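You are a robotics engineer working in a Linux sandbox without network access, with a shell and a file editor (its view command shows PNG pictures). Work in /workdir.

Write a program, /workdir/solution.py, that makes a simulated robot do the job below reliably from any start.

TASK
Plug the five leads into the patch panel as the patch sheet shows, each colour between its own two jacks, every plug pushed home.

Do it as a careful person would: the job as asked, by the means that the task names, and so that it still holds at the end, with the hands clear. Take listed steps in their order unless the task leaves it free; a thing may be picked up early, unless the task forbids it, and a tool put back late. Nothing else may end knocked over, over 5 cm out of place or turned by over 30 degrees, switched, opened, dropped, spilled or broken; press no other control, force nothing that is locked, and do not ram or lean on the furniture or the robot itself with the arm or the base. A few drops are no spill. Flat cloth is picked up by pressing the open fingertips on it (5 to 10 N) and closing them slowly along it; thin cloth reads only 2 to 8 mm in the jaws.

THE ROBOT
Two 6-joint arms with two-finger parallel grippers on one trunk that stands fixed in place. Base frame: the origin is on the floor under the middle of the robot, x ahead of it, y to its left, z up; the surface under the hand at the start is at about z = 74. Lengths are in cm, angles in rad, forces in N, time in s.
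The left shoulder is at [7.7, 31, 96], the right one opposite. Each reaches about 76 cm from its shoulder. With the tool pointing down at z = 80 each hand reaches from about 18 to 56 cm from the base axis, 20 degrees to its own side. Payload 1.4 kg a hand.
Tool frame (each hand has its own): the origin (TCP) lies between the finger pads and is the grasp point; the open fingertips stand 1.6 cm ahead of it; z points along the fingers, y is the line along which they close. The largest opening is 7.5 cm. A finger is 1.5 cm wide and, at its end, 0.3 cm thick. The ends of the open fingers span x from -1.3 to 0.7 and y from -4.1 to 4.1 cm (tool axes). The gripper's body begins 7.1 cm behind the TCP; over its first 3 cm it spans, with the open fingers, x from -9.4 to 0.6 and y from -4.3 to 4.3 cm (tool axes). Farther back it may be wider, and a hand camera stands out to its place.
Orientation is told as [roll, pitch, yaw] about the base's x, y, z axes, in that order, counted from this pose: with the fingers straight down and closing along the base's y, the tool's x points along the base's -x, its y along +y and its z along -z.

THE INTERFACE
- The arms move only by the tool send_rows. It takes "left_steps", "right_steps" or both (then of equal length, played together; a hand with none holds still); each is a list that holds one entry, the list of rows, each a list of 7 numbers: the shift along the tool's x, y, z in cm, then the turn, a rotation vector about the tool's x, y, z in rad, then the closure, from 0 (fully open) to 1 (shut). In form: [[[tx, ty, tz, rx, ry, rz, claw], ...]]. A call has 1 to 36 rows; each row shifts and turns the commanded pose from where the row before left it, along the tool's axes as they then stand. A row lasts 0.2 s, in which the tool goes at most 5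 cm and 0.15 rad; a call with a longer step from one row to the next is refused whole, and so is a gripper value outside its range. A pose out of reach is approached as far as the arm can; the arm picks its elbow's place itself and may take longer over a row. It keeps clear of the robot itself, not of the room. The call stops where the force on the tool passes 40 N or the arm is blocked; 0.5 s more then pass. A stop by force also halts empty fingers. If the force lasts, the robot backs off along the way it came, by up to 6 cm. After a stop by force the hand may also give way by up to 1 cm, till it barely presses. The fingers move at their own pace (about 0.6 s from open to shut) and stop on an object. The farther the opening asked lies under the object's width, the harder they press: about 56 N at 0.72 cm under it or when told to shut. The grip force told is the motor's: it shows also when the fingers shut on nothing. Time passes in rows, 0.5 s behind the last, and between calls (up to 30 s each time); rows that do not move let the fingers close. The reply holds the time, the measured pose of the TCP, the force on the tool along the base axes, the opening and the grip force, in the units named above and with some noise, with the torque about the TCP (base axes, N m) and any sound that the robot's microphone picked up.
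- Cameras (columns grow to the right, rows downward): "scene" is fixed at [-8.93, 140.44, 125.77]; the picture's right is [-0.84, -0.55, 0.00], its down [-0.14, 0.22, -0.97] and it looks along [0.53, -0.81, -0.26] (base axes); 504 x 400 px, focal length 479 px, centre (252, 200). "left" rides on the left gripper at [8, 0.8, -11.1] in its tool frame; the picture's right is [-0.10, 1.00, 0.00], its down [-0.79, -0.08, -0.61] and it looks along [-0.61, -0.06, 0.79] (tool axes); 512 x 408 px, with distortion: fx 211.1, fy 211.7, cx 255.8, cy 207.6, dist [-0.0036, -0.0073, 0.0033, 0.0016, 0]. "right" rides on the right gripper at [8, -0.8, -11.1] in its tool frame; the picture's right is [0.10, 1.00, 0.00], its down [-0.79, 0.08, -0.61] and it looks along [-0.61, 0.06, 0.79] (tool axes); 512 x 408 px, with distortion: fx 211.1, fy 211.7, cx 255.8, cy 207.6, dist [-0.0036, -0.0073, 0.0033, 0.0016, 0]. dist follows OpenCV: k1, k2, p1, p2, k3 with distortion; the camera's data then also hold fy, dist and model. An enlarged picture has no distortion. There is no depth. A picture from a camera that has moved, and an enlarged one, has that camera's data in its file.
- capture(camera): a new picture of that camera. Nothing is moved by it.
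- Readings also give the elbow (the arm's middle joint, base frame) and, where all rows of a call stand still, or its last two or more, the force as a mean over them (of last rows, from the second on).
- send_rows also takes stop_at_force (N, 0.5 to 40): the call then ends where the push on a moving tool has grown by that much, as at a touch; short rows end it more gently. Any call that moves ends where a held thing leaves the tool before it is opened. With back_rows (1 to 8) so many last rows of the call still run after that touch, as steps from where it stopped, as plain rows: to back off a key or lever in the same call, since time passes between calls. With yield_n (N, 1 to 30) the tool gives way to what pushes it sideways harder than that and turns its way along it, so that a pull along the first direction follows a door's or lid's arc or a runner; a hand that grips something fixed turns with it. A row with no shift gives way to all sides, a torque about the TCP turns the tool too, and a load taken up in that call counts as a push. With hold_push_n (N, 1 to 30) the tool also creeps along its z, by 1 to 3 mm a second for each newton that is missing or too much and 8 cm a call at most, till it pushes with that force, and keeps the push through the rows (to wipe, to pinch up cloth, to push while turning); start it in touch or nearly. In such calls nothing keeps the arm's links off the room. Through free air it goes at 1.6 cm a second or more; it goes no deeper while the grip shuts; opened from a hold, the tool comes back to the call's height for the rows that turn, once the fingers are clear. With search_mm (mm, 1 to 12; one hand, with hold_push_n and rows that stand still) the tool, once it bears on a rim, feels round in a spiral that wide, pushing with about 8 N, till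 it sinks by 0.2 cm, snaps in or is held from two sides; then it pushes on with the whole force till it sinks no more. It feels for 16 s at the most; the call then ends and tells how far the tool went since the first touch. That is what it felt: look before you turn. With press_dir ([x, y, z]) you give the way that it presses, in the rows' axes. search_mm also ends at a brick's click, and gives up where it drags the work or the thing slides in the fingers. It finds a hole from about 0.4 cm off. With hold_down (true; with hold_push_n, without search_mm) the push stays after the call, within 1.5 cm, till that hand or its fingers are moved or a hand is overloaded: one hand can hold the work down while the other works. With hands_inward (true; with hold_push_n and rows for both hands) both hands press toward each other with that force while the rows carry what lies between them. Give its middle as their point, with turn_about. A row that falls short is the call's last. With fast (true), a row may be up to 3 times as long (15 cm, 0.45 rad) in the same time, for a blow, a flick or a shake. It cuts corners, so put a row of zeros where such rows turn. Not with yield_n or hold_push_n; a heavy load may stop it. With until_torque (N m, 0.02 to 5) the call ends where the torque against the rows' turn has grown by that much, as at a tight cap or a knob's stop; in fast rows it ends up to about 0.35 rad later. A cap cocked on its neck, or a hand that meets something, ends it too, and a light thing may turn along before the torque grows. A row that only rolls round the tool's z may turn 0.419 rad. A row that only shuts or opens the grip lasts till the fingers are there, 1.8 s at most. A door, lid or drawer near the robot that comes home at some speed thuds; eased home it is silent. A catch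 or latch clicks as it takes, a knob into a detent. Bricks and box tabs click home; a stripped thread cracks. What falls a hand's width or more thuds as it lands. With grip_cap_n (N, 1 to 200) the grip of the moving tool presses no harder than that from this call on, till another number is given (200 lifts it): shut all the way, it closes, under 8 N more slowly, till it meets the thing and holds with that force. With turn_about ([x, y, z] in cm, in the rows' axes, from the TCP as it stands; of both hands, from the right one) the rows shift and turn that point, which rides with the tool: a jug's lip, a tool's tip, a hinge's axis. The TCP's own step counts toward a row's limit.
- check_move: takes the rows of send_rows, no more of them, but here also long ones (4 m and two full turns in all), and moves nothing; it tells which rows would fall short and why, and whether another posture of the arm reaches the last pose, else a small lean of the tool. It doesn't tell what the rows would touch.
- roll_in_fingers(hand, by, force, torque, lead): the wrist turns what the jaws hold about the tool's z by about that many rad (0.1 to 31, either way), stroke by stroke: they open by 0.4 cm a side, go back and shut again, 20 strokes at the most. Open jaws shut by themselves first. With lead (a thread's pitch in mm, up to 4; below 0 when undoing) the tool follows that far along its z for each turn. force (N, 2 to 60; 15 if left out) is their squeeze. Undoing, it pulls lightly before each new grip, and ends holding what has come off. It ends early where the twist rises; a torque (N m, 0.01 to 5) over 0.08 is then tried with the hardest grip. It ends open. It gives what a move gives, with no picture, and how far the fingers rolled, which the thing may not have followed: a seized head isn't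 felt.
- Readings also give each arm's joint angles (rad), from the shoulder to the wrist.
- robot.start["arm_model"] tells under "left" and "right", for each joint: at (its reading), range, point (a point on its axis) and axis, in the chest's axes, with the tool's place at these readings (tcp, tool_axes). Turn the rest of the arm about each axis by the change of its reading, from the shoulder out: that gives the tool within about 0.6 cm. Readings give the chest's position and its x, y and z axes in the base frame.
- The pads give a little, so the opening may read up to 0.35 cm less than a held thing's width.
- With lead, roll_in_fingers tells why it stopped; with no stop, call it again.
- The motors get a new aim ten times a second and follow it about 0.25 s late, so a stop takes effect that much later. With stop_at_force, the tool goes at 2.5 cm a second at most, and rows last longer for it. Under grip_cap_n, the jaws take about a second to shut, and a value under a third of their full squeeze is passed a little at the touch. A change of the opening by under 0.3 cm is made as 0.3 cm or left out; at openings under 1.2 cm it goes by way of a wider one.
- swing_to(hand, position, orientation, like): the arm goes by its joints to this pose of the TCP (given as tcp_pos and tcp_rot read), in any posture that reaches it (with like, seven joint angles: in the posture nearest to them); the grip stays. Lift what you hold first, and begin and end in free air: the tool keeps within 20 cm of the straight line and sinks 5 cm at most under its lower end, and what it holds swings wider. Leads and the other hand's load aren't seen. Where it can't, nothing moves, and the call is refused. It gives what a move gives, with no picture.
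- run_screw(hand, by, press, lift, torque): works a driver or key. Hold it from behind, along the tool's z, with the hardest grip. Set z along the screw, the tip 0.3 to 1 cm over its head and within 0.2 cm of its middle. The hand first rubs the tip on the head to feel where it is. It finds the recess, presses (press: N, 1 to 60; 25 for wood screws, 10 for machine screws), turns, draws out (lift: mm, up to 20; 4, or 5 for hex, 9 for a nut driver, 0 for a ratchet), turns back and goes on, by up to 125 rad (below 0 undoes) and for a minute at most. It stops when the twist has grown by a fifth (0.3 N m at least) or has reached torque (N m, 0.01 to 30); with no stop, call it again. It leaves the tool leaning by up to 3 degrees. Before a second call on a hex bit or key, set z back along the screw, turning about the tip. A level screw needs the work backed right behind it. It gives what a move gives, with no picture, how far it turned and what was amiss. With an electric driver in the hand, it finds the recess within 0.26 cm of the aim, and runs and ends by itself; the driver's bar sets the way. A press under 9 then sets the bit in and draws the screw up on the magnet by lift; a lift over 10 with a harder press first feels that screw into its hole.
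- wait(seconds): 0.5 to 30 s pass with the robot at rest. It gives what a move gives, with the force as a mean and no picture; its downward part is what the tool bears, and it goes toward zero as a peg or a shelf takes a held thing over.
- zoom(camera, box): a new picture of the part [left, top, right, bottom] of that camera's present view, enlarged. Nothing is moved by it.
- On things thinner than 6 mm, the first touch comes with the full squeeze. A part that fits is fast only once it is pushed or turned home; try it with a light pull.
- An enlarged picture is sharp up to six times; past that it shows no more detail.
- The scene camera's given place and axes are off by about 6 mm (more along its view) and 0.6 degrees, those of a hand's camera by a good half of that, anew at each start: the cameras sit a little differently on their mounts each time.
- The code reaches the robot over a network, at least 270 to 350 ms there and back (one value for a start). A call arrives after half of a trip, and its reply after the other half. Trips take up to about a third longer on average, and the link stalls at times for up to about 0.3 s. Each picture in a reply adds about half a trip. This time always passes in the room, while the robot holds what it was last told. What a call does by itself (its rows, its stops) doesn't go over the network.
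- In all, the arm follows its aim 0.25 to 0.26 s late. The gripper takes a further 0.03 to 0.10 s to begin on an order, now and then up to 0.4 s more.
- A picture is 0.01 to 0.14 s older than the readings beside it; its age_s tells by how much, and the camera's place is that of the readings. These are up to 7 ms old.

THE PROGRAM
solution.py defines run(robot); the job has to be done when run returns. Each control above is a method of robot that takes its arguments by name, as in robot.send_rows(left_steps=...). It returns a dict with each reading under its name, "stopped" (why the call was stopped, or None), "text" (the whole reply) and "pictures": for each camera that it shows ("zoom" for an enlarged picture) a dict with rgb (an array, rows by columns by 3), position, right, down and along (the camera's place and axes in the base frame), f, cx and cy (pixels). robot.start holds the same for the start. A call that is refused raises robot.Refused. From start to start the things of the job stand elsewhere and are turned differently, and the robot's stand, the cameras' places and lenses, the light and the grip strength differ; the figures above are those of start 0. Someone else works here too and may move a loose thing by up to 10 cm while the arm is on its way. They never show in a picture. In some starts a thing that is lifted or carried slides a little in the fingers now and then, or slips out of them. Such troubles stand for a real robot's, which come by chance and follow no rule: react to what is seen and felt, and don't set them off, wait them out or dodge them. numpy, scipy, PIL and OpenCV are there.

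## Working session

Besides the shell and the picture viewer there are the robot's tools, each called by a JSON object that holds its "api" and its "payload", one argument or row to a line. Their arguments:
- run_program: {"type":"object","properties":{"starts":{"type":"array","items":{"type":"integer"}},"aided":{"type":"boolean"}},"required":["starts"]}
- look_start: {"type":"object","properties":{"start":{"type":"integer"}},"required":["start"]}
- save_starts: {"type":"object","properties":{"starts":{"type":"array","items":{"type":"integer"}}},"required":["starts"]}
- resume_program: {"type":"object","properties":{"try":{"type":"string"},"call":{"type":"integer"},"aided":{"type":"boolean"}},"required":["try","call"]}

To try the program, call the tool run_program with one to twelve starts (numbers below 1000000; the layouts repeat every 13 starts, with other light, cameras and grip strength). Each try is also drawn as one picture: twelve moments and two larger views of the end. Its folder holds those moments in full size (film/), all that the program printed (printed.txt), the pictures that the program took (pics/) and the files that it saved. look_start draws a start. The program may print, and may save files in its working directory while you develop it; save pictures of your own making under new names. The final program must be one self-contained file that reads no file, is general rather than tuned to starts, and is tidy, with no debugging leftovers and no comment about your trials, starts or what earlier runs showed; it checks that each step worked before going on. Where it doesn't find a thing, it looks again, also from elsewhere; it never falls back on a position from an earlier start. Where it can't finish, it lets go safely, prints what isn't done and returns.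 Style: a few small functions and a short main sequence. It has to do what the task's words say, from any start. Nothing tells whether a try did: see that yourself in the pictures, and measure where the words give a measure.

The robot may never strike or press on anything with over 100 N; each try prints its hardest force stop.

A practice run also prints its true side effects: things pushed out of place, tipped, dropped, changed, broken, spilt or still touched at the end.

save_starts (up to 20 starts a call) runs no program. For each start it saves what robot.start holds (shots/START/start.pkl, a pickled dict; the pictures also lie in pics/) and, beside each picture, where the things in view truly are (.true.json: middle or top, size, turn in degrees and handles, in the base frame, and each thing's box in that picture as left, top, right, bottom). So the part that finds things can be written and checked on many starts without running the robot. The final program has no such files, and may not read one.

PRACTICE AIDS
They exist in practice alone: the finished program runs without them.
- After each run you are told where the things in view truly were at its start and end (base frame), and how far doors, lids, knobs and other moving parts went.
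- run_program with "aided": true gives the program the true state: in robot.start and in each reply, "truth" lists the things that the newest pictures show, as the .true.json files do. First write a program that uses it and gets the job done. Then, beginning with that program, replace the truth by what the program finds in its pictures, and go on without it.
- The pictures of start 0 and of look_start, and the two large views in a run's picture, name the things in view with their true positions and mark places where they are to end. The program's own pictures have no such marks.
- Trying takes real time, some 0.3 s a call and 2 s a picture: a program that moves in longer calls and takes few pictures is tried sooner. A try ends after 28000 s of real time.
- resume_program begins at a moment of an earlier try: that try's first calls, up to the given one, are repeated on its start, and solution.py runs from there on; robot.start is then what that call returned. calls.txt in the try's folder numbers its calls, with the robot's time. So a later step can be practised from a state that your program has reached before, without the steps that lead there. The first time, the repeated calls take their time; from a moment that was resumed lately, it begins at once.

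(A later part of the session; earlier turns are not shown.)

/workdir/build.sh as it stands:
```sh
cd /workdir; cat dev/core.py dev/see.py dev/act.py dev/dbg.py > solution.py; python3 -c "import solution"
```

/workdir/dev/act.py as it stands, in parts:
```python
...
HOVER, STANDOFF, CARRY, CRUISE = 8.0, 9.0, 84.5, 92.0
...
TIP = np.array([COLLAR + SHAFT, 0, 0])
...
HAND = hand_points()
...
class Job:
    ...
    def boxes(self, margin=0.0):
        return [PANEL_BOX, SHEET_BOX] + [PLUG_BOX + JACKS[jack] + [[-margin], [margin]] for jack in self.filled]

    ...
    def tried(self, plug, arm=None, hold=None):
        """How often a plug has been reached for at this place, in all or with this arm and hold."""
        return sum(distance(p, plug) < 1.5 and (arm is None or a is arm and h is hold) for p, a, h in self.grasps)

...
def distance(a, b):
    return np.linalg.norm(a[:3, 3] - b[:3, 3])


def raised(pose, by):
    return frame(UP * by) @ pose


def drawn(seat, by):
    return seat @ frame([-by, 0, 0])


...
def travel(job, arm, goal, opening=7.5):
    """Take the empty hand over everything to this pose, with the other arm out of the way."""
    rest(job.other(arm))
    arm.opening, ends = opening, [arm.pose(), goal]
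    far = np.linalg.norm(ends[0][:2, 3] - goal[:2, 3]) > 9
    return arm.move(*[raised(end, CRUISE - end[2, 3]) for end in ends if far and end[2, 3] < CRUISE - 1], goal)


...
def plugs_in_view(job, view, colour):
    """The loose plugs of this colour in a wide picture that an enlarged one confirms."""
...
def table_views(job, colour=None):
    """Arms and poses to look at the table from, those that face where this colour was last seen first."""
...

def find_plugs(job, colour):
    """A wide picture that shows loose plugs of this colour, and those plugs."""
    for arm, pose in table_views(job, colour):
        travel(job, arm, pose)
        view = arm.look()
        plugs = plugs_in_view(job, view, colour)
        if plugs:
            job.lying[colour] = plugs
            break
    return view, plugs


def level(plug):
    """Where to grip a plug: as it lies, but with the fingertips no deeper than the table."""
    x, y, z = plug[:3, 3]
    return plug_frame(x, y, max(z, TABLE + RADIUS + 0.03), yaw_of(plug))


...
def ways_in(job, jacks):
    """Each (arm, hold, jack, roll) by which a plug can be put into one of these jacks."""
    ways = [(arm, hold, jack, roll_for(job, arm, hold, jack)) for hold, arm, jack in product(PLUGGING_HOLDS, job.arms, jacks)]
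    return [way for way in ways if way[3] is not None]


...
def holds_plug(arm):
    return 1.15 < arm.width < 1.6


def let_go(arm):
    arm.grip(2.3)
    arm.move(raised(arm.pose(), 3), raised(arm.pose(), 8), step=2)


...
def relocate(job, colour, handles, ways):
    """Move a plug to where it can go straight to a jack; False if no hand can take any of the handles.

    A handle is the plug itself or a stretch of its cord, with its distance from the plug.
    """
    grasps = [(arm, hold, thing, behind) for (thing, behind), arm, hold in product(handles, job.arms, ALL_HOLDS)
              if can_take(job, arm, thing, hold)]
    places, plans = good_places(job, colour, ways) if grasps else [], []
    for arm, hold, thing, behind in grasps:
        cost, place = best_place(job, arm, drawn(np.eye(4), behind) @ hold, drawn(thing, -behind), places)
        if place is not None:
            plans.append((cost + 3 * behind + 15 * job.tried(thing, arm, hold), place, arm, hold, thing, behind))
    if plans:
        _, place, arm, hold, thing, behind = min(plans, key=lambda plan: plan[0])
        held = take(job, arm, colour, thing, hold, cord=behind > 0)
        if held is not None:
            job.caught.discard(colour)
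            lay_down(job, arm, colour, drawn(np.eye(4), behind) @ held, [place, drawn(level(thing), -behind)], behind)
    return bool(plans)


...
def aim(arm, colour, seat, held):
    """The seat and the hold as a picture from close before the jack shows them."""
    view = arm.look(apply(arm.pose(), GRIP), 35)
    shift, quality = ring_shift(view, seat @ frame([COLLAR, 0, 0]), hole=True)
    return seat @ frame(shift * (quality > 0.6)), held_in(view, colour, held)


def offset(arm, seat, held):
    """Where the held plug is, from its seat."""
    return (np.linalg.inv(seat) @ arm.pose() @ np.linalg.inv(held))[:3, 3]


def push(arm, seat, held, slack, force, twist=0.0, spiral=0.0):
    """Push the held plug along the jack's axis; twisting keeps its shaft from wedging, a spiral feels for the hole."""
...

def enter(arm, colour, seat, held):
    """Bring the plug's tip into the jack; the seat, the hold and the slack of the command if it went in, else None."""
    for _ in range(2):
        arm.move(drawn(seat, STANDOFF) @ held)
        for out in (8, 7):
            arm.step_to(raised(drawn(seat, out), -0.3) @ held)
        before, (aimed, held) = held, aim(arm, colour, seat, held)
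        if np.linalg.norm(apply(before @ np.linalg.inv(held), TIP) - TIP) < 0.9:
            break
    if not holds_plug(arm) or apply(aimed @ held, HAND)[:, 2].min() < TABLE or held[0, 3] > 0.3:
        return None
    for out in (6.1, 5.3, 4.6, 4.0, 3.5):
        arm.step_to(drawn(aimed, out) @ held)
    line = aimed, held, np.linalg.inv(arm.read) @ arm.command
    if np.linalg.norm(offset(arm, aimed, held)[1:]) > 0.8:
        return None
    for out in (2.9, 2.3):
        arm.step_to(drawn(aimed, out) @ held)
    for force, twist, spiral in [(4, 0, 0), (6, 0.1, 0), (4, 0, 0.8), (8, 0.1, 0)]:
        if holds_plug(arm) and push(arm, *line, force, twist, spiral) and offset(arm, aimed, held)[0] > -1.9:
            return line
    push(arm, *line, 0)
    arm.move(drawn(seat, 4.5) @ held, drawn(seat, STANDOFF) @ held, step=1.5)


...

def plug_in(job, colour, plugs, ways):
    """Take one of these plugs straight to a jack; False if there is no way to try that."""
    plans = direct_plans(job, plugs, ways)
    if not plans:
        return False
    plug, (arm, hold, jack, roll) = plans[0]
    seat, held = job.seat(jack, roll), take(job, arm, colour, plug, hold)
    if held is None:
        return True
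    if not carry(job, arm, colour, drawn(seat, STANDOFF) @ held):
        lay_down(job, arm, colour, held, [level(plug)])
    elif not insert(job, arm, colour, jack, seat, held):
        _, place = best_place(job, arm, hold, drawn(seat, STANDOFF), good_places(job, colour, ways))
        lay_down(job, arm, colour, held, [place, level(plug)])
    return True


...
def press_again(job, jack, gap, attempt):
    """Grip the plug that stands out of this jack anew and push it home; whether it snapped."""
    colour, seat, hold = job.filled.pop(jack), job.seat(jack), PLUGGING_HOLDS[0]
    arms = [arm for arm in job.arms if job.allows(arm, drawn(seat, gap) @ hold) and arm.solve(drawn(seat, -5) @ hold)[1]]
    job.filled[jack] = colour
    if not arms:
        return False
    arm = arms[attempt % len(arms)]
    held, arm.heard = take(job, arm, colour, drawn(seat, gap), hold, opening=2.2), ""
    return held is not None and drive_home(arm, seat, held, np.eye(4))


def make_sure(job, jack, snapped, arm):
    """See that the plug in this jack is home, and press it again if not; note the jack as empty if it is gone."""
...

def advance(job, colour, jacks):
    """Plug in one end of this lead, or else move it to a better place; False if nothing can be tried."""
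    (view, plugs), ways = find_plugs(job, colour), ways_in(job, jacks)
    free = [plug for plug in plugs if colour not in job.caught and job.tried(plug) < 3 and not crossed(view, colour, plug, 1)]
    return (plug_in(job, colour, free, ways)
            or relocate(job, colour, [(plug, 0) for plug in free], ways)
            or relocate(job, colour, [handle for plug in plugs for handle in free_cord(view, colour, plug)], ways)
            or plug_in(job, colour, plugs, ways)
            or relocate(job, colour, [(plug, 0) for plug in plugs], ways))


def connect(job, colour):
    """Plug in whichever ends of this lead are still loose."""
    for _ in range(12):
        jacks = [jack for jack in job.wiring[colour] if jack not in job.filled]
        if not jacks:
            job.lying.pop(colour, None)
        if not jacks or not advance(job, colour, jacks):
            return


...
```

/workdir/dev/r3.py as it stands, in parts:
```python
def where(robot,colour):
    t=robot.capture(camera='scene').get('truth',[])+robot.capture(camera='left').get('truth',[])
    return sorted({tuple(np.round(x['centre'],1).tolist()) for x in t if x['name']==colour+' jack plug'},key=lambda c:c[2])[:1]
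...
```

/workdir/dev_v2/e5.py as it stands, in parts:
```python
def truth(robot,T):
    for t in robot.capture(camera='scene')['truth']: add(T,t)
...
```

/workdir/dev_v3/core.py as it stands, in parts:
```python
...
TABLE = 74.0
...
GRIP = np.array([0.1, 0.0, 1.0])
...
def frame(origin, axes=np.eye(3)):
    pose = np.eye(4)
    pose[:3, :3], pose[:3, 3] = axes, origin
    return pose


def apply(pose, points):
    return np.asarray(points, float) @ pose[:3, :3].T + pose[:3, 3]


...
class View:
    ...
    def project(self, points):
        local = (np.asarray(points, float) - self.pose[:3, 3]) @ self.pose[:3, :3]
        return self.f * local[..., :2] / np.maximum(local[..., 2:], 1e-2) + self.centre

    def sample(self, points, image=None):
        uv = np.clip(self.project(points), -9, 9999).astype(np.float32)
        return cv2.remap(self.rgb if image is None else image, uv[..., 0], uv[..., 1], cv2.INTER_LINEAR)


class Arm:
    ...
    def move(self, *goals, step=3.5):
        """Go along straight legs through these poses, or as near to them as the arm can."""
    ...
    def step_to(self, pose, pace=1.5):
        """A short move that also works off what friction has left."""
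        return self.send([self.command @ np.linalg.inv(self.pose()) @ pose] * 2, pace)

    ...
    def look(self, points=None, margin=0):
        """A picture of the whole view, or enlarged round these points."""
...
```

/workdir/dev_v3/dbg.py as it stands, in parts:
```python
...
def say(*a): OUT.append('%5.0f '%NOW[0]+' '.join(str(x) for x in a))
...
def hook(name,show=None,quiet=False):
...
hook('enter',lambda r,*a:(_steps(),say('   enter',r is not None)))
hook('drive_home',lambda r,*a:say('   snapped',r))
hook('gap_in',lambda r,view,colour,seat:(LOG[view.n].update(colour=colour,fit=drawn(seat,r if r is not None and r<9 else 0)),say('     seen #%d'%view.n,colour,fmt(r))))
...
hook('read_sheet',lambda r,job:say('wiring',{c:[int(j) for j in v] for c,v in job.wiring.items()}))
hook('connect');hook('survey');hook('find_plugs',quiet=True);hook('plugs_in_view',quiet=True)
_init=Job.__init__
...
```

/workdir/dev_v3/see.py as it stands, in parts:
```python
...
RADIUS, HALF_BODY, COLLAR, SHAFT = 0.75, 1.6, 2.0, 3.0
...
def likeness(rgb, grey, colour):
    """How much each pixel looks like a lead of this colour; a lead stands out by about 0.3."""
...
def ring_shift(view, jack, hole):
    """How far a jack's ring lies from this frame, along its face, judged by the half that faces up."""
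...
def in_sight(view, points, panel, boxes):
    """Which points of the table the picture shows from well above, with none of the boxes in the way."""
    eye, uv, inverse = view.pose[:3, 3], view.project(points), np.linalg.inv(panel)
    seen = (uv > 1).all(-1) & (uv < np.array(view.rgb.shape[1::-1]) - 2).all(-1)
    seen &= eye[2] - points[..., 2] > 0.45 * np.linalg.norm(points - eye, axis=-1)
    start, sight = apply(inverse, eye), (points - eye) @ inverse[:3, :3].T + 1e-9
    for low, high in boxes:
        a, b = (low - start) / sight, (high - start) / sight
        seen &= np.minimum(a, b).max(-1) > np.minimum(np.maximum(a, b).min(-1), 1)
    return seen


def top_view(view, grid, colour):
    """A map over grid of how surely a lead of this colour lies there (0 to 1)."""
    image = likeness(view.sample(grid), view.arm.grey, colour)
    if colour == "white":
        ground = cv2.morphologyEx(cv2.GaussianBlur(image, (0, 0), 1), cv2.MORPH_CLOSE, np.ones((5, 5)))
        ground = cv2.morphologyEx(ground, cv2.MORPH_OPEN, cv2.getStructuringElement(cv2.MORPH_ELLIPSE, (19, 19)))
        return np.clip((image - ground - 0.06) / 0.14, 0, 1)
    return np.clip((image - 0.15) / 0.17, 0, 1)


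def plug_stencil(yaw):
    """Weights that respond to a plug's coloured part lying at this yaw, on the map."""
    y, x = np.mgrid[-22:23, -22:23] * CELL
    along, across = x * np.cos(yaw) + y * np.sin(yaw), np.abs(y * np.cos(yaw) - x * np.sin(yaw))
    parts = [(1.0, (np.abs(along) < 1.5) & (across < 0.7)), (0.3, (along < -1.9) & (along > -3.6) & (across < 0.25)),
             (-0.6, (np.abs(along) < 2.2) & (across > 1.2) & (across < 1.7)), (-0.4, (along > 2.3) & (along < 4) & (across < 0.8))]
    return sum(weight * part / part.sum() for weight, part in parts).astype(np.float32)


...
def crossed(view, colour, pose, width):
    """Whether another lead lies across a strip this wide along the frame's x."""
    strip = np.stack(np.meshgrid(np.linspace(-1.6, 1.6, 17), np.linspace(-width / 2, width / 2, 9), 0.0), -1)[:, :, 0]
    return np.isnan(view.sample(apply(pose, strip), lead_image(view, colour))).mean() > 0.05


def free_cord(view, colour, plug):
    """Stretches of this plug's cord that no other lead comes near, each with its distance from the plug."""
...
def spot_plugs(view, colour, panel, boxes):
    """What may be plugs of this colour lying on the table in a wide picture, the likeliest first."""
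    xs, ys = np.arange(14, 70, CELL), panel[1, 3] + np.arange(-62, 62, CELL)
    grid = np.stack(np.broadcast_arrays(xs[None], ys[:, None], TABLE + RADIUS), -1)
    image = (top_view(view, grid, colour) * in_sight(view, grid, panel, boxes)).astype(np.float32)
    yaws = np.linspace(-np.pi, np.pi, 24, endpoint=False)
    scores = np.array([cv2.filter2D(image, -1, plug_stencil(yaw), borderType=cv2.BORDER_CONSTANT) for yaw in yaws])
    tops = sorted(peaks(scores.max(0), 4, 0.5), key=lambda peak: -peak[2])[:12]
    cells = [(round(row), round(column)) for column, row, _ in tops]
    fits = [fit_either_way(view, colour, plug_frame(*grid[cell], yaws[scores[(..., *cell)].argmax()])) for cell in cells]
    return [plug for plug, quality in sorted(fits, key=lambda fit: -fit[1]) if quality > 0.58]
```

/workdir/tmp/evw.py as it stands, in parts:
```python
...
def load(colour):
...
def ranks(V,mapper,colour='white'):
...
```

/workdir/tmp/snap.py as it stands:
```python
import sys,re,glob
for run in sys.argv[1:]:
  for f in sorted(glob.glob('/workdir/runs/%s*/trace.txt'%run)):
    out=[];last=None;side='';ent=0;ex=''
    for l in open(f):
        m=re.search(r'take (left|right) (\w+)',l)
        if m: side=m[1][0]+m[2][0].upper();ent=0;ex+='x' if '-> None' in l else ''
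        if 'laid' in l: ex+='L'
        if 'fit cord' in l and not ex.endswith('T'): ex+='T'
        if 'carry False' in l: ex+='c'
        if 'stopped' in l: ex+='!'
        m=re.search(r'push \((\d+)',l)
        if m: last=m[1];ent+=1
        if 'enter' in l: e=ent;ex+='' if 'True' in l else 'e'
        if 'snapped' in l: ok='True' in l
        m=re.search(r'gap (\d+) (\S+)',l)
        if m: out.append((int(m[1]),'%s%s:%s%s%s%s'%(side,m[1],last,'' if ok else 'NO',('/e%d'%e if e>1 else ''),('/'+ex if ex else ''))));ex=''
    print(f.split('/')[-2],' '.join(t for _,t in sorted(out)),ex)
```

View /workdir/tmp/a.png

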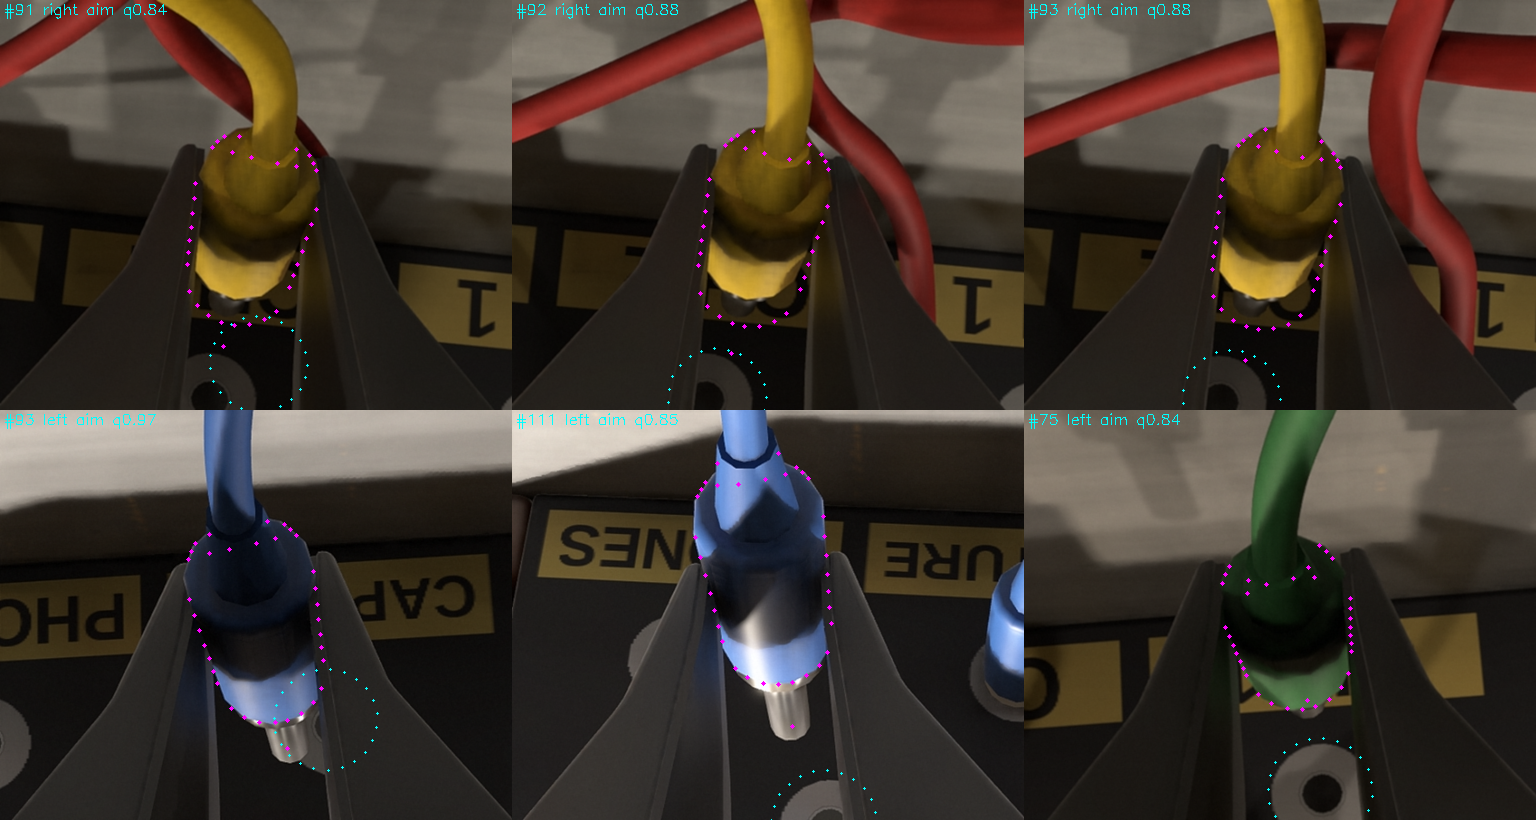

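```bash
cd /workdir && cp -r dev dev_v4_before && python3 - <<'E'
import re
s=open('dev/see.py').read()
s=s.replace('''    """Which points of the table the picture shows from well above, with none of the boxes in the way."""
    eye, uv, inverse = view.pose[:3, 3], view.project(points), np.linalg.inv(panel)
    seen = (uv > 1).all(-1) & (uv < np.array(view.rgb.shape[1::-1]) - 2).all(-1)
''','''    """Which points of the table a wide picture shows from well above, hidden by neither the gripper nor the boxes."""
    eye, uv, inverse = view.pose[:3, 3], view.project(points), np.linalg.inv(panel)
    seen = (uv > 1).all(-1) & (uv < np.multiply(view.rgb.shape[1::-1], [1, 0.66]) - 2).all(-1)
''')
old=s[s.index('def top_view'):s.index('def plug_stencil')]
s=s.replace(old,'''def top_view(view, grid, seen, colour):
    """A map over the seen part of grid of how surely a lead of this colour lies there (0 to 1)."""
    image = likeness(view.sample(grid), view.arm.grey, colour)
    if colour != "white":
        return np.clip((image - 0.15) / 0.17, 0, 1) * seen
    ground = cv2.medianBlur((40 * np.where(seen, image, np.median(image[seen]))).astype(np.uint8), 23) / 40
    return np.clip((image - ground - 0.05) / 0.3, 0, 1) * seen


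''')
s=s.replace('''(top_view(view, grid, colour) * in_sight(view, grid, panel, boxes)).astype''','''top_view(view, grid, in_sight(view, grid, panel, boxes), colour).astype''')
open('dev/see.py','w').write(s)

s=open('dev/act.py').read()
old=s[s.index('def find_plugs'):s.index('def level')]
s=s.replace(old,'')
old=s[s.index('def advance'):s.index('def connect')]
s=s.replace(old,'''def advance(job, view, colour, plugs, ways):
    """Plug in one of the plugs in this picture, or else move it to a better place; False if nothing can be tried."""
    job.lying[colour] = plugs
    free = [plug for plug in plugs if colour not in job.caught and job.tried(plug) < 3 and not crossed(view, colour, plug, 1)]
    return (plug_in(job, colour, free, ways)
            or relocate(job, colour, [(plug, 0) for plug in free], ways)
            or relocate(job, colour, [handle for plug in plugs for handle in free_cord(view, colour, plug)], ways)
            or plug_in(job, colour, plugs, ways)
            or relocate(job, colour, [(plug, 0) for plug in plugs], ways))


def seek(job, colour, ways):
    """Look from one place after another till there is a loose plug of this colour to work on; whether there was."""
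    for arm, pose in table_views(job, colour):
        travel(job, arm, pose)
        view = arm.look()
        plugs = plugs_in_view(job, view, colour)
        if plugs and advance(job, view, colour, plugs, ways):
            return True
    return False


''')
s=s.replace("if not jacks or not advance(job, colour, jacks):","if not jacks or not seek(job, colour, ways_in(job, jacks)):")
s=s.replace('''    view = arm.look(apply(arm.pose(), GRIP), 35)
    shift, quality = ring_shift(view, seat @ frame([COLLAR, 0, 0]), hole=True)
''','''    ring = drawn(seat, -COLLAR)
    view = arm.look([apply(arm.pose(), GRIP), ring[:3, 3]], 29)
    shift, quality = ring_shift(view, ring, hole=True)
''')
old=s[s.index('def enter'):s.index('def plug_in')]
s=s.replace(old,'''def fit_to_push(arm, seat, held):
    """Whether the fingers have the plug's body well between them and will stay clear of the panel and the table."""
    ahead, _, above = apply(held, GRIP)
    return holds_plug(arm) and ahead < 0.85 and above < 0.9 and apply(seat @ held, HAND)[:, 2].min() > TABLE


def back_out(arm, seat, held):
    arm.move(drawn(seat, 4.5) @ held, drawn(seat, STANDOFF) @ held, step=1.5)


def enter(arm, colour, seat, held, aim_from):
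    """Bring the plug's tip into the jack; the seat, the hold and the slack of the command if it went in, else None."""
    for _ in range(2):
        arm.move(drawn(seat, aim_from + 2) @ held)
        for out in (aim_from + 1, aim_from):
            arm.step_to(raised(drawn(seat, out), -0.3) @ held)
        before, (aimed, held) = held, aim(arm, colour, seat, held)
        if np.linalg.norm(apply(before @ np.linalg.inv(held), TIP) - TIP) < 0.9:
            break
    if not fit_to_push(arm, aimed, held):
        return None
    for out in (aim_from - 0.9, 5.3, 4.6, 4.0, 3.5):
        arm.step_to(drawn(aimed, out) @ held)
    line = aimed, held, np.linalg.inv(arm.read) @ arm.command
    if np.linalg.norm(offset(arm, aimed, held)[1:]) > 0.8:
        return None
    for out in (2.9, 2.3):
        arm.step_to(drawn(aimed, out) @ held)
    for force, twist, spiral in [(4, 0, 0), (6, 0.1, 0), (4, 0, 0.8), (8, 0.1, 0), (11, 0.1, 0)]:
        if holds_plug(arm) and push(arm, *line, force, twist, spiral) and offset(arm, aimed, held)[0] > -1.9:
            return line
    push(arm, *line, 0)
    back_out(arm, seat, held)


def drive_home(arm, seat, held, slack):
    """Push harder and harder till the jack snaps, and once more to seat the plug; False if it slid off the jack."""
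    for force in (10, 14, 18, 21, 24, 28, 32):
        snapped = "snap" in arm.heard
        if not push(arm, seat, held, slack, min(force, 24) if snapped else force, twist=0.12):
            slack = np.eye(4)
        astray = "snap" not in arm.heard and np.linalg.norm(offset(arm, seat, held) * [0.5, 1, 1]) > 1.5
        if snapped or astray or not holds_plug(arm):
            break
    push(arm, seat, held, slack, 0)
    return not astray


def insert(job, arm, colour, jack, seat, held):
    """Put the held plug into the jack before it, push it home and let go; False if it found no way in."""
    arm.heard = ""
    lines = (enter(arm, colour, seat, held, aim_from) for aim_from in (7, 8.5, 6.5) if holds_plug(arm))
    line = next(filter(None, lines), None)
    if line is None:
        return False
    if not drive_home(arm, *line):
        back_out(arm, seat, held)
        return False
    let_go(arm)
    job.filled[jack] = colour
    make_sure(job, jack, "snap" in arm.heard, arm)
    return True


''')
s=s.replace('''    return held is not None and drive_home(arm, seat, held, np.eye(4))
''','''    if held is not None:
        drive_home(arm, seat, held, np.eye(4))
        let_go(arm)
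    return "snap" in arm.heard
''')
open('dev/act.py','w').write(s)
s=open('dev/dbg.py').read()
s=s.replace("hook('find_plugs',quiet=True)","hook('seek',quiet=True)").replace("lambda r,*a:say('   snapped',r))","lambda r,arm,*a:say('   snapped','snap' in arm.heard,'' if r else 'ASTRAY'))")
open('dev/dbg.py','w').write(s)
E
sh build.sh; grep -n "astray\|def " dev/act.py | sed -n '38,62p'
```

```text
351:def held_in(view, colour, held):
361:def aim(arm, colour, seat, held):
369:def offset(arm, seat, held):
374:def push(arm, seat, held, slack, force, twist=0.0, spiral=0.0):
384:def fit_to_push(arm, seat, held):
390:def back_out(arm, seat, held):
394:def enter(arm, colour, seat, held, aim_from):
419:def drive_home(arm, seat, held, slack):
425:        astray = "snap" not in arm.heard and np.linalg.norm(offset(arm, seat, held) * [0.5, 1, 1]) > 1.5
426:        if snapped or astray or not holds_plug(arm):
429:    return not astray
432:def insert(job, arm, colour, jack, seat, held):
448:def plug_in(job, colour, plugs, ways):
465:def gap_at(job, jack, first):
477:def press_again(job, jack, gap, attempt):
492:def make_sure(job, jack, snapped, arm):
506:def advance(job, view, colour, plugs, ways):
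517:def seek(job, colour, ways):
528:def connect(job, colour):
538:def inspect(job):
544:def run(robot):
```

```bash
cd /workdir && python3 - <<'E'
s=open('dev/act.py').read()
s=s.replace('''        astray = "snap" not in arm.heard and np.linalg.norm(offset(arm, seat, held) * [0.5, 1, 1]) > 1.5
''','''        depth, *aside = offset(arm, seat, held)
        astray = "snap" not in arm.heard and (depth > 2 or np.hypot(*aside) > 1.3)
''')
open('dev/act.py','w').write(s)
E
sh build.sh
cat > tmp/t45.py <<'E'
exec(open('/workdir/tmp/evw.py').read())
import time
for c in ('white','yellow'):
    V=load(c);t=time.time();R=ranks(V,lambda v,g,m:top_view(v,g,m,c),c)
V=load('white')[::6];r=[]
for v in V:
    T=[p for p in v.truth['white'] if in_sight(v,apply(p,[[-2.5,0,0],[2.5,0,0]]),v.panel,v.boxes).all()]
    P=spot_plugs(v,'white',v.panel,v.boxes)
    r+=[(next((i for i,q in enumerate(P) if distance(p,q)<2.5),99),len(P)) for p in T]
print(r)
E
python3 tmp/t45.py | sed 's/np.float64//g'
```

```text
160 top2 141 top6 159 top12 159 miss [('024_start24', 185, 99, 0)]
207 top2 177 top6 200 top12 201 miss [('015_start2', 28, 99, 0), ('016_start2', 28, 99, 0), ('017_start8', 30, 99, 0), ('023_start13', 30, 99, 0), ('024_start15', 28, 10, (0.48)), ('024_start15', 28, 99, 0)]
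[(0, 8), (1, 8), (0, 5), (0, 11), (0, 5), (1, 5), (0, 6), (1, 6), (1, 9), (0, 8), (1, 8), (1, 5), (0, 5), (0, 8), (1, 8), (0, 3), (0, 10), (1, 3), (0, 3), (1, 3), (0, 5), (1, 5), (1, 6), (0, 6), (0, 9), (0, 9), (0, 9), (0, 6), (0, 11), (1, 11), (0, 11), (0, 2)]
```

{"api": "run_program", "payload": {
  "starts": [26,27,28,29,30,31,32,33]
}}

```text
start 26: the program ran to its end; ended at 1064 s after 539 calls; force stops 0; side effects: none; picture: runs/027_start26/film.png
truly, at the start (base frame, cm): red patch lead middle [27.8, -30.3, 74.3]; red jack plug middle [42.0, -28.0, 74.7], turned -90.0 degrees; red jack plug middle [42.0, -32.8, 74.7], turned -90.0 degrees; yellow patch lead middle [42.5, -43.4, 74.3]; yellow jack plug middle [56.8, -44.6, 74.7], turned -104.0 degrees; yellow jack plug middle [55.7, -49.2, 74.7], turned -104.0 degrees; green patch lead middle [35.9, 40.5, 74.3]; green jack plug middle [49.7, 44.6, 74.7], turned -83.0 degrees; green jack plug middle [50.3, 39.9, 74.7], turned -83.0 degrees; blue patch lead middle [41.4, 30.6, 74.3]; blue jack plug middle [55.6, 32.9, 74.7], turned -90.0 degrees; blue jack plug middle [55.6, 28.1, 74.7], turned -90.0 degrees; white patch lead middle [30.4, -13.6, 74.3]; white jack plug middle [24.4, -0.5, 74.7], turned 15.0 degrees; white jack plug middle [29.0, 0.7, 74.7], turned 15.0 degrees
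truly, at the end (base frame, cm): red patch lead middle [34.5, 5.2, 77.0]; red jack plug middle [47.1, 0.7, 77.8], turned -90.0 degrees; red jack plug middle [47.1, 11.2, 81.2], turned -90.0 degrees; yellow patch lead middle [34.2, 13.1, 77.3]; yellow jack plug middle [47.1, 7.7, 77.8], turned -90.0 degrees; yellow jack plug middle [47.1, 18.2, 81.2], turned -90.0 degrees; green patch lead middle [35.3, 5.7, 77.2]; green jack plug middle [47.1, -2.8, 81.2], turned -90.0 degrees; green jack plug middle [47.1, 14.7, 77.8], turned -90.0 degrees; blue patch lead middle [34.5, -11.0, 77.8]; blue jack plug middle [47.1, -13.3, 77.8], turned -90.0 degrees; blue jack plug middle [47.1, -16.8, 81.2], turned 90.0 degrees; white patch lead middle [34.8, -3.6, 76.5]; white jack plug middle [47.1, -6.3, 77.8], turned -90.0 degrees; white jack plug middle [47.1, 4.2, 81.2], turned -90.0 degrees
home 10

start 27: the program ran to its end; ended at 1174 s after 625 calls; force stops 0; side effects: none; picture: runs/027_start27/film.png
truly, at the start (base frame, cm): red patch lead middle [46.8, -37.1, 74.4]; red jack plug middle [60.1, -31.6, 74.7], turned -78.0 degrees; red jack plug middle [61.1, -36.3, 74.7], turned -78.0 degrees; yellow patch lead middle [35.9, -41.8, 74.3]; yellow jack plug middle [48.7, -35.1, 74.7], turned -72.0 degrees; yellow jack plug middle [50.2, -39.7, 74.7], turned -72.0 degrees; green patch lead middle [38.3, 57.9, 73.8]; green jack plug middle [51.3, 51.6, 74.7], turned -127.0 degrees; green jack plug middle [48.4, 47.7, 74.7], turned -127.0 degrees; blue patch lead middle [29.1, 25.4, 74.3]; blue jack plug middle [40.7, 32.0, 74.7], turned -55.0 degrees; blue jack plug middle [43.5, 28.0, 74.7], turned -55.0 degrees; white patch lead middle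 [39.6, 10.4, 74.3]; white jack plug middle [29.7, 20.9, 74.7], turned 34.0 degrees; white jack plug middle [33.7, 23.6, 74.7], turned 34.0 degrees
truly, at the end (base frame, cm): red patch lead middle [34.4, 11.2, 76.8]; red jack plug middle [47.1, 5.7, 77.8], turned -90.0 degrees; red jack plug middle [47.1, 16.2, 81.2], turned -90.0 degrees; yellow patch lead middle [34.2, 18.0, 77.2]; yellow jack plug middle [47.1, 12.7, 77.8], turned -90.0 degrees; yellow jack plug middle [47.1, 23.2, 81.2], turned -90.0 degrees; green patch lead middle [35.0, 10.6, 77.9]; green jack plug middle [47.1, 2.2, 81.2], turned -90.0 degrees; green jack plug middle [47.1, 19.7, 77.8], turned -90.0 degrees; blue patch lead middle [33.8, -9.8, 76.9]; blue jack plug middle [47.1, -11.8, 81.2], turned -90.0 degrees; blue jack plug middle [47.1, -8.3, 77.8], turned -90.0 degrees; white patch lead middle [35.1, 1.3, 76.3]; white jack plug middle [47.1, -1.3, 77.8], turned -90.0 degrees; white jack plug middle [47.1, 9.2, 81.2], turned 90.0 degrees
home 10

start 28: the program ran to its end; ended at 1014 s after 550 calls; force stops 0; side effects: none; picture: runs/027_start28/film.png
truly, at the start (base frame, cm): red patch lead middle [28.9, -23.9, 74.3]; red jack plug middle [43.1, -21.4, 74.7], turned -89.0 degrees; red jack plug middle [43.1, -26.2, 74.7], turned -89.0 degrees; yellow patch lead middle [46.0, -42.7, 74.2]; yellow jack plug middle [56.0, -32.3, 74.7], turned -53.0 degrees; yellow jack plug middle [58.9, -36.2, 74.7], turned -53.0 degrees; green patch lead middle [44.7, 43.8, 74.3]; blue patch lead middle [26.7, 32.4, 74.3]; blue jack plug middle [38.6, 40.5, 74.7], turned -65.0 degrees; blue jack plug middle [40.6, 36.2, 74.7], turned -65.0 degrees; white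 patch lead middle [36.9, 0.6, 74.3]; white jack plug middle [26.3, 10.3, 74.7], turned 38.0 degrees; white jack plug middle [30.0, 13.3, 74.7], turned 38.0 degrees
truly, at the end (base frame, cm): red patch lead middle [34.2, 15.7, 77.1]; red jack plug middle [47.1, 10.7, 77.8], turned -90.0 degrees; red jack plug middle [47.1, 21.2, 81.2], turned -90.0 degrees; yellow patch lead middle [33.9, 22.4, 78.4]; yellow jack plug middle [47.1, 17.7, 77.8], turned -90.0 degrees; yellow jack plug middle [47.1, 28.2, 81.2], turned -90.0 degrees; green patch lead middle [35.2, 15.7, 77.2]; green jack plug middle [47.1, 7.2, 81.2], turned -90.0 degrees; green jack plug middle [47.1, 24.7, 77.8], turned -90.0 degrees; blue patch lead middle [33.5, -5.2, 76.9]; blue jack plug middle [47.1, -6.8, 81.2], turned -90.0 degrees; blue jack plug middle [47.1, -3.3, 77.8], turned -90.0 degrees; white patch lead middle [34.4, 9.9, 76.5]; white jack plug middle [47.1, 3.7, 77.8], turned -90.0 degrees; white jack plug middle [47.1, 14.2, 81.2], turned -90.0 degrees
home 10

start 29: the program ran to its end; ended at 1331 s after 729 calls; force stops 0; side effects: none; picture: runs/027_start29/film.png
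truly, at the start (base frame, cm): red patch lead middle [44.6, -32.0, 74.3]; red jack plug middle [59.0, -31.4, 74.7], turned -97.0 degrees; red jack plug middle [58.4, -36.1, 74.7], turned -97.0 degrees; yellow patch lead middle [38.0, -49.7, 73.8]; yellow jack plug middle [49.7, -41.6, 74.7], turned -63.0 degrees; yellow jack plug middle [51.8, -45.9, 74.7], turned -64.0 degrees; green patch lead middle [35.3, 46.4, 74.3]; green jack plug middle [49.1, 50.3, 74.7], turned -83.0 degrees; green jack plug middle [49.6, 45.5, 74.7], turned -83.0 degrees; blue patch lead middle [29.9, 29.3, 74.3]; blue jack plug middle [43.3, 34.6, 74.7], turned -78.0 degrees; blue jack plug middle [44.3, 29.9, 74.7], turned -78.0 degrees; white patch lead middle [41.0, -6.8, 74.3]; white jack plug middle [35.5, 6.5, 74.7], turned 13.0 degrees; white jack plug middle [40.1, 7.6, 74.7], turned 13.0 degrees
truly, at the end (base frame, cm): red patch lead middle [34.0, 10.4, 77.5]; red jack plug middle [47.1, 5.7, 77.8], turned -90.0 degrees; red jack plug middle [47.1, 16.2, 81.2], turned -90.0 degrees; yellow patch lead middle [38.0, -49.7, 73.8]; yellow jack plug middle [49.7, -41.6, 74.7], turned -63.0 degrees; yellow jack plug middle [51.8, -45.9, 74.7], turned -64.0 degrees; green patch lead middle [35.1, 10.7, 77.4]; green jack plug middle [47.1, 2.2, 81.2], turned -90.0 degrees; green jack plug middle [47.1, 19.7, 77.8], turned -90.0 degrees; blue patch lead middle [33.5, -10.2, 76.9]; blue jack plug middle [47.1, -11.8, 81.2], turned -90.0 degrees; blue jack plug middle [47.1, -8.3, 77.8], turned -90.0 degrees; white patch lead middle [34.6, 4.4, 76.4]; white jack plug middle [47.1, -1.3, 77.8], turned -90.0 degrees; white jack plug middle [47.1, 9.2, 81.2], turned -90.0 degrees
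Not done: the yellow lead is not plugged in at both ends.
home 8

start 30: the program ran to its end; ended at 984 s after 537 calls; force stops 0; side effects: none; picture: runs/027_start30/film.png
truly, at the start (base frame, cm): red patch lead middle [39.2, -22.8, 74.3]; red jack plug middle [53.3, -25.2, 74.7], turned -109.0 degrees; red jack plug middle [51.8, -29.8, 74.7], turned -109.0 degrees; yellow patch lead middle [35.1, -47.4, 74.3]; yellow jack plug middle [46.7, -38.9, 74.7], turned -63.0 degrees; yellow jack plug middle [48.9, -43.2, 74.7], turned -63.0 degrees; green patch lead middle [28.1, 37.6, 74.3]; green jack plug middle [39.4, 46.3, 74.7], turned -60.0 degrees; green jack plug middle [41.6, 42.7, 74.7], turned -64.0 degrees; blue patch lead middle [40.2, 35.7, 74.3]; blue jack plug middle [53.9, 39.6, 74.7], turned -85.0 degrees; blue jack plug middle [54.6, 34.8, 74.7], turned -84.0 degrees; white patch lead middle [32.5, 5.6, 74.3]; white jack plug middle [23.9, 17.1, 74.7], turned 27.0 degrees; white jack plug middle [28.1, 19.3, 74.7], turned 27.0 degrees
truly, at the end (base frame, cm): red patch lead middle [40.4, 14.5, 75.9]; red jack plug middle [47.1, 16.2, 81.2], turned -90.0 degrees; red jack plug middle [47.1, 5.7, 77.8], turned -90.0 degrees; yellow patch lead middle [34.4, 18.8, 77.0]; yellow jack plug middle [47.1, 12.7, 77.8], turned -90.0 degrees; yellow jack plug middle [47.1, 23.2, 81.2], turned -90.0 degrees; green patch lead middle [35.3, 10.5, 77.0]; green jack plug middle [47.1, 2.2, 81.2], turned -90.0 degrees; green jack plug middle [47.1, 19.7, 77.8], turned -90.0 degrees; blue patch lead middle [33.8, -9.4, 76.6]; blue jack plug middle [47.1, -11.8, 81.2], turned -90.0 degrees; blue jack plug middle [47.1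, -8.3, 77.8], turned -90.0 degrees; white patch lead middle [42.6, -0.2, 76.1]; white jack plug middle [47.1, 9.2, 81.2], turned -90.0 degrees; white jack plug middle [47.1, -1.3, 77.8], turned -91.0 degrees
home 10

start 31: the program ran to its end; ended at 1061 s after 578 calls; force stops 0; side effects: none; picture: runs/027_start31/film.png
truly, at the start (base frame, cm): red patch lead middle [40.5, -28.7, 74.3]; red jack plug middle [54.9, -29.4, 74.7], turned -83.0 degrees; yellow patch lead middle [32.2, -42.4, 74.3]; yellow jack plug middle [42.8, -32.8, 74.7], turned -57.0 degrees; yellow jack plug middle [45.4, -36.8, 74.7], turned -57.0 degrees; green patch lead middle [35.8, 55.7, 74.2]; green jack plug middle [49.6, 51.5, 74.7], turned -117.0 degrees; green jack plug middle [47.5, 47.2, 74.7], turned -117.0 degrees; blue patch lead middle [41.0, 40.5, 74.3]; blue jack plug middle [55.3, 41.8, 74.7], turned -95.0 degrees; blue jack plug middle [54.9, 37.0, 74.7], turned -95.0 degrees; white patch lead middle [38.2, 0.5, 74.3]; white jack plug middle [28.8, 11.4, 74.7], turned 31.0 degrees; white jack plug middle [32.9, 13.9, 74.7], turned 31.0 degrees
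truly, at the end (base frame, cm): red patch lead middle [36.6, 13.5, 77.0]; red jack plug middle [47.1, 16.2, 81.2], turned 91.0 degrees; red jack plug middle [47.1, 5.7, 77.8], turned -90.0 degrees; yellow patch lead middle [34.0, 16.9, 77.7]; yellow jack plug middle [47.1, 12.7, 77.8], turned -90.0 degrees; yellow jack plug middle [47.1, 23.2, 81.2], turned -90.0 degrees; green patch lead middle [35.3, 10.4, 77.3]; green jack plug middle [47.1, 2.2, 81.2], turned -90.0 degrees; green jack plug middle [47.1, 19.7, 77.8], turned -90.0 degrees; blue patch lead middle [33.6, -10.0, 76.9]; blue jack plug middle [47.1, -11.8, 81.2], turned -90.0 degrees; blue jack plug middle [47.1, -8.3, 77.8], turned -90.0 degrees; white patch lead middle [37.5, 2.0, 76.1]; white jack plug middle [47.1, 9.2, 81.2], turned -90.0 degrees; white jack plug middle [47.1, -1.3, 77.8], turned -90.0 degrees
home 10

start 32: the program ran to its end; ended at 1082 s after 571 calls; force stops 0; side effects: none; picture: runs/027_start32/film.png
truly, at the start (base frame, cm): red patch lead middle [30.9, -23.9, 74.5]; red jack plug middle [41.3, -13.8, 74.7], turned 136.0 degrees; red jack plug middle [43.1, -18.1, 74.8], turned 108.0 degrees; yellow patch lead middle [29.5, -40.7, 74.3]; yellow jack plug middle [41.5, -32.7, 74.7], turned -66.0 degrees; yellow jack plug middle [43.4, -37.1, 74.7], turned -66.0 degrees; green patch lead middle [37.4, 48.9, 74.3]; green jack plug middle [48.8, 57.7, 74.7], turned -62.0 degrees; green jack plug middle [51.0, 53.5, 74.7], turned -62.0 degrees; blue patch lead middle [29.0, 38.9, 74.3]; blue jack plug middle [42.7, 34.4, 74.7], turned -118.0 degrees; blue jack plug middle [40.4, 30.1, 74.7], turned -118.0 degrees; white patch lead middle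 [30.1, -6.2, 74.5]; white jack plug middle [24.4, 6.8, 74.7], turned -155.0 degrees; white jack plug middle [29.2, 7.5, 74.8], turned 179.0 degrees
truly, at the end (base frame, cm): red patch lead middle [34.2, 16.2, 77.5]; red jack plug middle [47.1, 10.7, 77.8], turned 90.0 degrees; red jack plug middle [47.1, 21.2, 81.2], turned -89.0 degrees; yellow patch lead middle [33.9, 22.0, 79.3]; yellow jack plug middle [47.1, 17.7, 77.8], turned -90.0 degrees; yellow jack plug middle [47.1, 28.2, 81.2], turned -90.0 degrees; green patch lead middle [35.2, 15.9, 77.3]; green jack plug middle [47.1, 7.2, 81.2], turned -90.0 degrees; green jack plug middle [47.1, 24.7, 77.8], turned -90.0 degrees; blue patch lead middle [33.5, -5.2, 76.9]; blue jack plug middle [47.1, -6.8, 81.2], turned -90.0 degrees; blue jack plug middle [47.1, -3.3, 77.8], turned -90.0 degrees; white patch lead middle [33.7, 10.4, 76.8]; white jack plug middle [47.1, 3.7, 77.8], turned 90.0 degrees; white jack plug middle [47.1, 14.2, 81.2], turned 90.0 degrees
home 10

start 33: the program ran to its end; ended at 1001 s after 532 calls; force stops 0; side effects: none; picture: runs/027_start33/film.png
truly, at the start (base frame, cm): red patch lead middle [42.6, -38.0, 74.3]; red jack plug middle [54.2, -29.4, 74.7], turned -63.0 degrees; red jack plug middle [56.4, -33.7, 74.7], turned -63.0 degrees; yellow patch lead middle [42.6, -49.1, 73.9]; yellow jack plug middle [54.2, -40.8, 74.7], turned -63.0 degrees; yellow jack plug middle [56.4, -45.1, 74.7], turned -63.0 degrees; green patch lead middle [42.7, 49.9, 74.3]; green jack plug middle [56.6, 46.2, 74.7], turned -114.0 degrees; green jack plug middle [54.6, 41.8, 74.7], turned -114.0 degrees; blue patch lead middle [26.6, 39.1, 74.3];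 blue jack plug middle [40.7, 35.9, 74.7], turned -112.0 degrees; blue jack plug middle [38.8, 31.5, 74.7], turned -112.0 degrees; white patch lead middle [43.7, 9.0, 74.3]; white jack plug middle [38.3, 22.4, 74.7], turned 13.0 degrees; white jack plug middle [43.0, 23.4, 74.7], turned 13.0 degrees
truly, at the end (base frame, cm): red patch lead middle [34.6, 11.8, 76.4]; red jack plug middle [47.1, 5.7, 77.8], turned -90.0 degrees; red jack plug middle [47.1, 16.2, 81.2], turned -90.0 degrees; yellow patch lead middle [34.2, 18.0, 77.4]; yellow jack plug middle [47.1, 12.7, 77.8], turned -90.0 degrees; yellow jack plug middle [47.1, 23.2, 81.2], turned -90.0 degrees; green patch lead middle [35.1, 10.6, 77.4]; green jack plug middle [47.1, 2.2, 81.2], turned -90.0 degrees; green jack plug middle [47.1, 19.7, 77.8], turned -90.0 degrees; blue patch lead middle [33.7, -11.5, 77.0]; blue jack plug middle [47.1, -11.8, 81.2], turned -90.0 degrees; blue jack plug middle [47.1, -8.3, 77.8], turned -90.0 degrees; white patch lead middle [38.3, 1.3, 76.1]; white jack plug middle [47.1, 9.2, 81.2], turned -90.0 degrees; white jack plug middle [47.1, -1.3, 77.8], turned -90.0 degrees
home 10
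```

```bash
cd /workdir; python3 tmp/snap.py 027; head -3 runs/027_start29/trace.txt; grep -n 'yellow' runs/027_start29/trace.txt | cut -c1-150 | head -70
```

```text
027_start26 lY0:0/e2 rR1:0 rW2:0 lG3:0/e2 rB5:0/e2 lG6:0/e2 rY7:0/e2 rR8:0/e2 rW9:0/e2 lB10:0 
027_start27 lY0:0/e2 rR1:0/e7/e rW2:0 lG3:0 lB5:0 lG6:0/e2 rY7:0/e7/e rR8:0/e2 lW9:0/e2/eeL lB10:0 
027_start28 lY0:0/e2 lR1:0 rW2:0 lG3:0/e2 lB5:0 lG6:0/e2 lY7:0/e2/L rR8:0 rW9:0 lB10:0/e2 
027_start29 lR1:0/e2 rW2:0 lG3:0 lB5:0 lG6:0/e2 rR8:0/e2 lW9:0/e7/e lB10:0 !
027_start30 lY0:0 lR1:0 rW2:0 lG3:0 lB5:0 lG6:0 rY7:0 rR8:0/e2 rW9:0 lB10:0 
027_start31 lY0:0/e2 lR1:0/e2 rW2:0 lG3:0 lB5:0 lG6:0/e2 rY7:0 rR8:0/e16/ee rW9:0/e2 lB10:0/e2 
027_start32 lY0:0/e2 lR1:0/e2 lW2:0/xxxTL lG3:0 lB5:0/e2 lG6:0/e2 lY7:0/L rR8:0 rW9:0 lB10:0 
027_start33 lY0:0 lR1:0 rW2:0 lG3:0/e2 lB5:0 lG6:0/e5 rY7:0/e2 rR8:0/e4 lW9:0 lB10:0 
   59 cal [-0.12 -0.26  0.55  3.72  1.21 -1.78] [0.05 0.14 0.5 ] [ 0.63 -0.18 -0.12] [ 1.33 -0.7  -0.14] [47.72  3.77] [190. 180. 162.]
   59 cal [-0.01  1.23 -0.2  -1.21 -0.58  1.08] [-0.08  0.24 -0.39] [ 0.62 -0.46  0.16] [-0.45 -0.56  0.44] [47.72  3.77] [166. 158. 144.]
   64 wiring {'red': [1, 8], 'yellow': [0, 7], 'green': [3, 6], 'blue': [5, 10], 'white': [9, 2]}
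3:   64 wiring {'red': [1, 8], 'yellow': [0, 7], 'green': [3, 6], 'blue': [5, 10], 'white': [9, 2]}
8:   68     wide #19 right yellow 4 [34.95 -2.29 94.24]
9:   68      verify yellow #22 <49.8 -45.4 74.7 y41 r-1> q0.47
10:   68      verify yellow #23 <47.8 -41.4 74.8 y33 r0> q0.67
11:   68      verify yellow #24 <53.4 -49.4 74.7 y-180 r2> q0.27
12:   68      verify yellow #25 <53.4 -50.3 74.7 y-67 r2> q0.19
22:   87     wide #32 right yellow 2 [ 37.9  -28.15  93.94]
23:   87      verify yellow #33 <50.1 -46.1 74.8 y31 r-1> q0.66
24:   87      verify yellow #34 <48.0 -41.9 74.7 y30 r-1> q0.65
25:   91     wide #35 right yellow 2 [ 45.59 -34.2   92.22]
26:   91      verify yellow #36 <50.3 -46.4 74.7 y29 r-2> q0.63
27:   91      verify yellow #37 <48.3 -42.3 74.7 y24 r-1> q0.63
28:  100     wide #38 left yellow 3 [34.83  9.85 93.86]
29:  100      verify yellow #39 <48.1 -42.1 74.7 y-118 r-6> q0.38
30:  100      verify yellow #40 <57.5 57.0 74.8 y-177 r0> q0.19
31:  100      verify yellow #41 <61.5 57.5 74.8 y27 r1> q0.43
32:  106     wide #42 left yellow 0 [37.74 35.88 93.98]
33:  108     wide #43 left yellow 0 [45.61 41.78 92.3 ]
34:  111     wide #44 left yellow 3 [27.91 35.77 90.31]
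35:  111      verify yellow #45 <47.7 6.7 74.8 y86 r-2> q0.54
36:  111      verify yellow #46 <47.7 4.5 74.8 y88 r1> q0.50
37:  111      verify yellow #47 <47.8 1.7 74.8 y79 r-4> q0.50
38:  118     wide #48 left yellow 3 [29.31  9.86 90.54]
39:  118      verify yellow #49 <47.5 16.7 74.8 y90 r1> q0.59
40:  118      verify yellow #50 <47.3 9.1 74.7 y90 r-0> q0.52
41:  118      verify yellow #51 <47.2 10.8 74.7 y-100 r1> q0.51
42:  123     wide #52 left yellow 0 [40.03 17.59 90.56]
43:  130     wide #53 right yellow 2 [ 28.14 -28.3   90.3 ]
44:  130      verify yellow #54 <47.8 0.0 74.8 y75 r2> q0.60
45:  130      verify yellow #55 <47.7 5.0 74.8 y90 r0> q0.44
46:  136     wide #56 right yellow 10 [29.08 -2.32 90.58]
47:  136      verify yellow #57 <47.5 -41.3 74.7 y33 r-1> q0.71
48:  136      verify yellow #58 <49.5 -45.4 74.7 y26 r-5> q0.30
49:  136      verify yellow #59 <47.6 6.8 74.8 y86 r1> q0.63
50:  136      verify yellow #60 <47.4 -8.9 74.8 y-90 r1> q0.59
51:  143     wide #61 right yellow 0 [39.98 -9.99 90.69]
52:  143 < survey (white, blue, red, green, yellow)
270:  841 > connect (, yellow)
271:  850     wide #118 right yellow 4 [34.92 -2.05 95.03]
272:  850      verify yellow #119 <47.8 -41.3 74.7 y32 r-1> q0.69
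273:  850      verify yellow #120 <50.1 -44.7 74.7 y58 r11> q0.63
274:  850      verify yellow #121 <55.0 -49.4 74.7 y-24 r-4> q0.41
275:  850      verify yellow #122 <53.6 -50.2 74.7 y-59 r4> q0.21
276:  856     wide #123 right yellow 2 [ 37.95 -28.18  94.43]
277:  856      verify yellow #124 <50.1 -46.1 74.8 y31 r-0> q0.67
278:  856      verify yellow #125 <48.1 -42.0 74.7 y28 r0> q0.66
279:  861     wide #126 right yellow 3 [ 45.29 -34.1   92.9 ]
280:  861      verify yellow #127 <50.3 -46.4 74.7 y29 r-0> q0.65
281:  861      verify yellow #128 <48.3 -42.3 74.7 y23 r-3> q0.63
282:  869     wide #129 left yellow 5 [35.27  9.87 95.12]
283:  869      verify yellow #130 <48.3 -41.4 74.7 y49 r6> q0.42
284:  869      verify yellow #131 <50.2 -46.0 74.7 y24 r-6> q0.26
285:  869      verify yellow #132 <59.7 59.1 74.8 y171 r2> q0.23
286:  869      verify yellow #133 <61.5 59.9 74.8 y61 r5> q0.16
287:  876     wide #134 left yellow 0 [38.25 35.9  94.47]
288:  879     wide #135 left yellow 0 [45.9  41.69 92.79]
289:  882     wide #136 left yellow 0 [28.47 35.83 90.76]
290:  886     wide #137 left yellow 2 [29.44  9.74 91.1 ]
291:  886      verify yellow #138 <47.5 11.9 74.8 y94 r2> q0.47
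292:  886      verify yellow #139 <47.4 13.0 74.7 y-92 r-3> q0.51
293:  891     wide #140 left yellow 0 [39.9  17.68 89.91]
294:  898     wide #141 right yellow 2 [ 28.08 -27.92  90.7 ]
295:  898      verify yellow #142 <47.5 16.2 74.7 y86 r-4> q0.60
296:  904     wide #143 right yellow 4 [29.18 -2.04 91.31]
297:  904      verify yellow #144 <47.5 -41.2 74.8 y33 r-0> q0.68
298:  904      verify yellow #145 <49.5 -45.4 74.7 y24 r-5> q0.29
299:  904      verify yellow #146 <47.6 -4.5 74.7 y90 r-1> q0.42
300:  909     wide #147 right yellow 0 [ 39.77 -10.07  89.86]
359: 1070 > connect (, yellow)
360: 1078     wide #162 right yellow 3 [35.1  -2.16 94.93]
```

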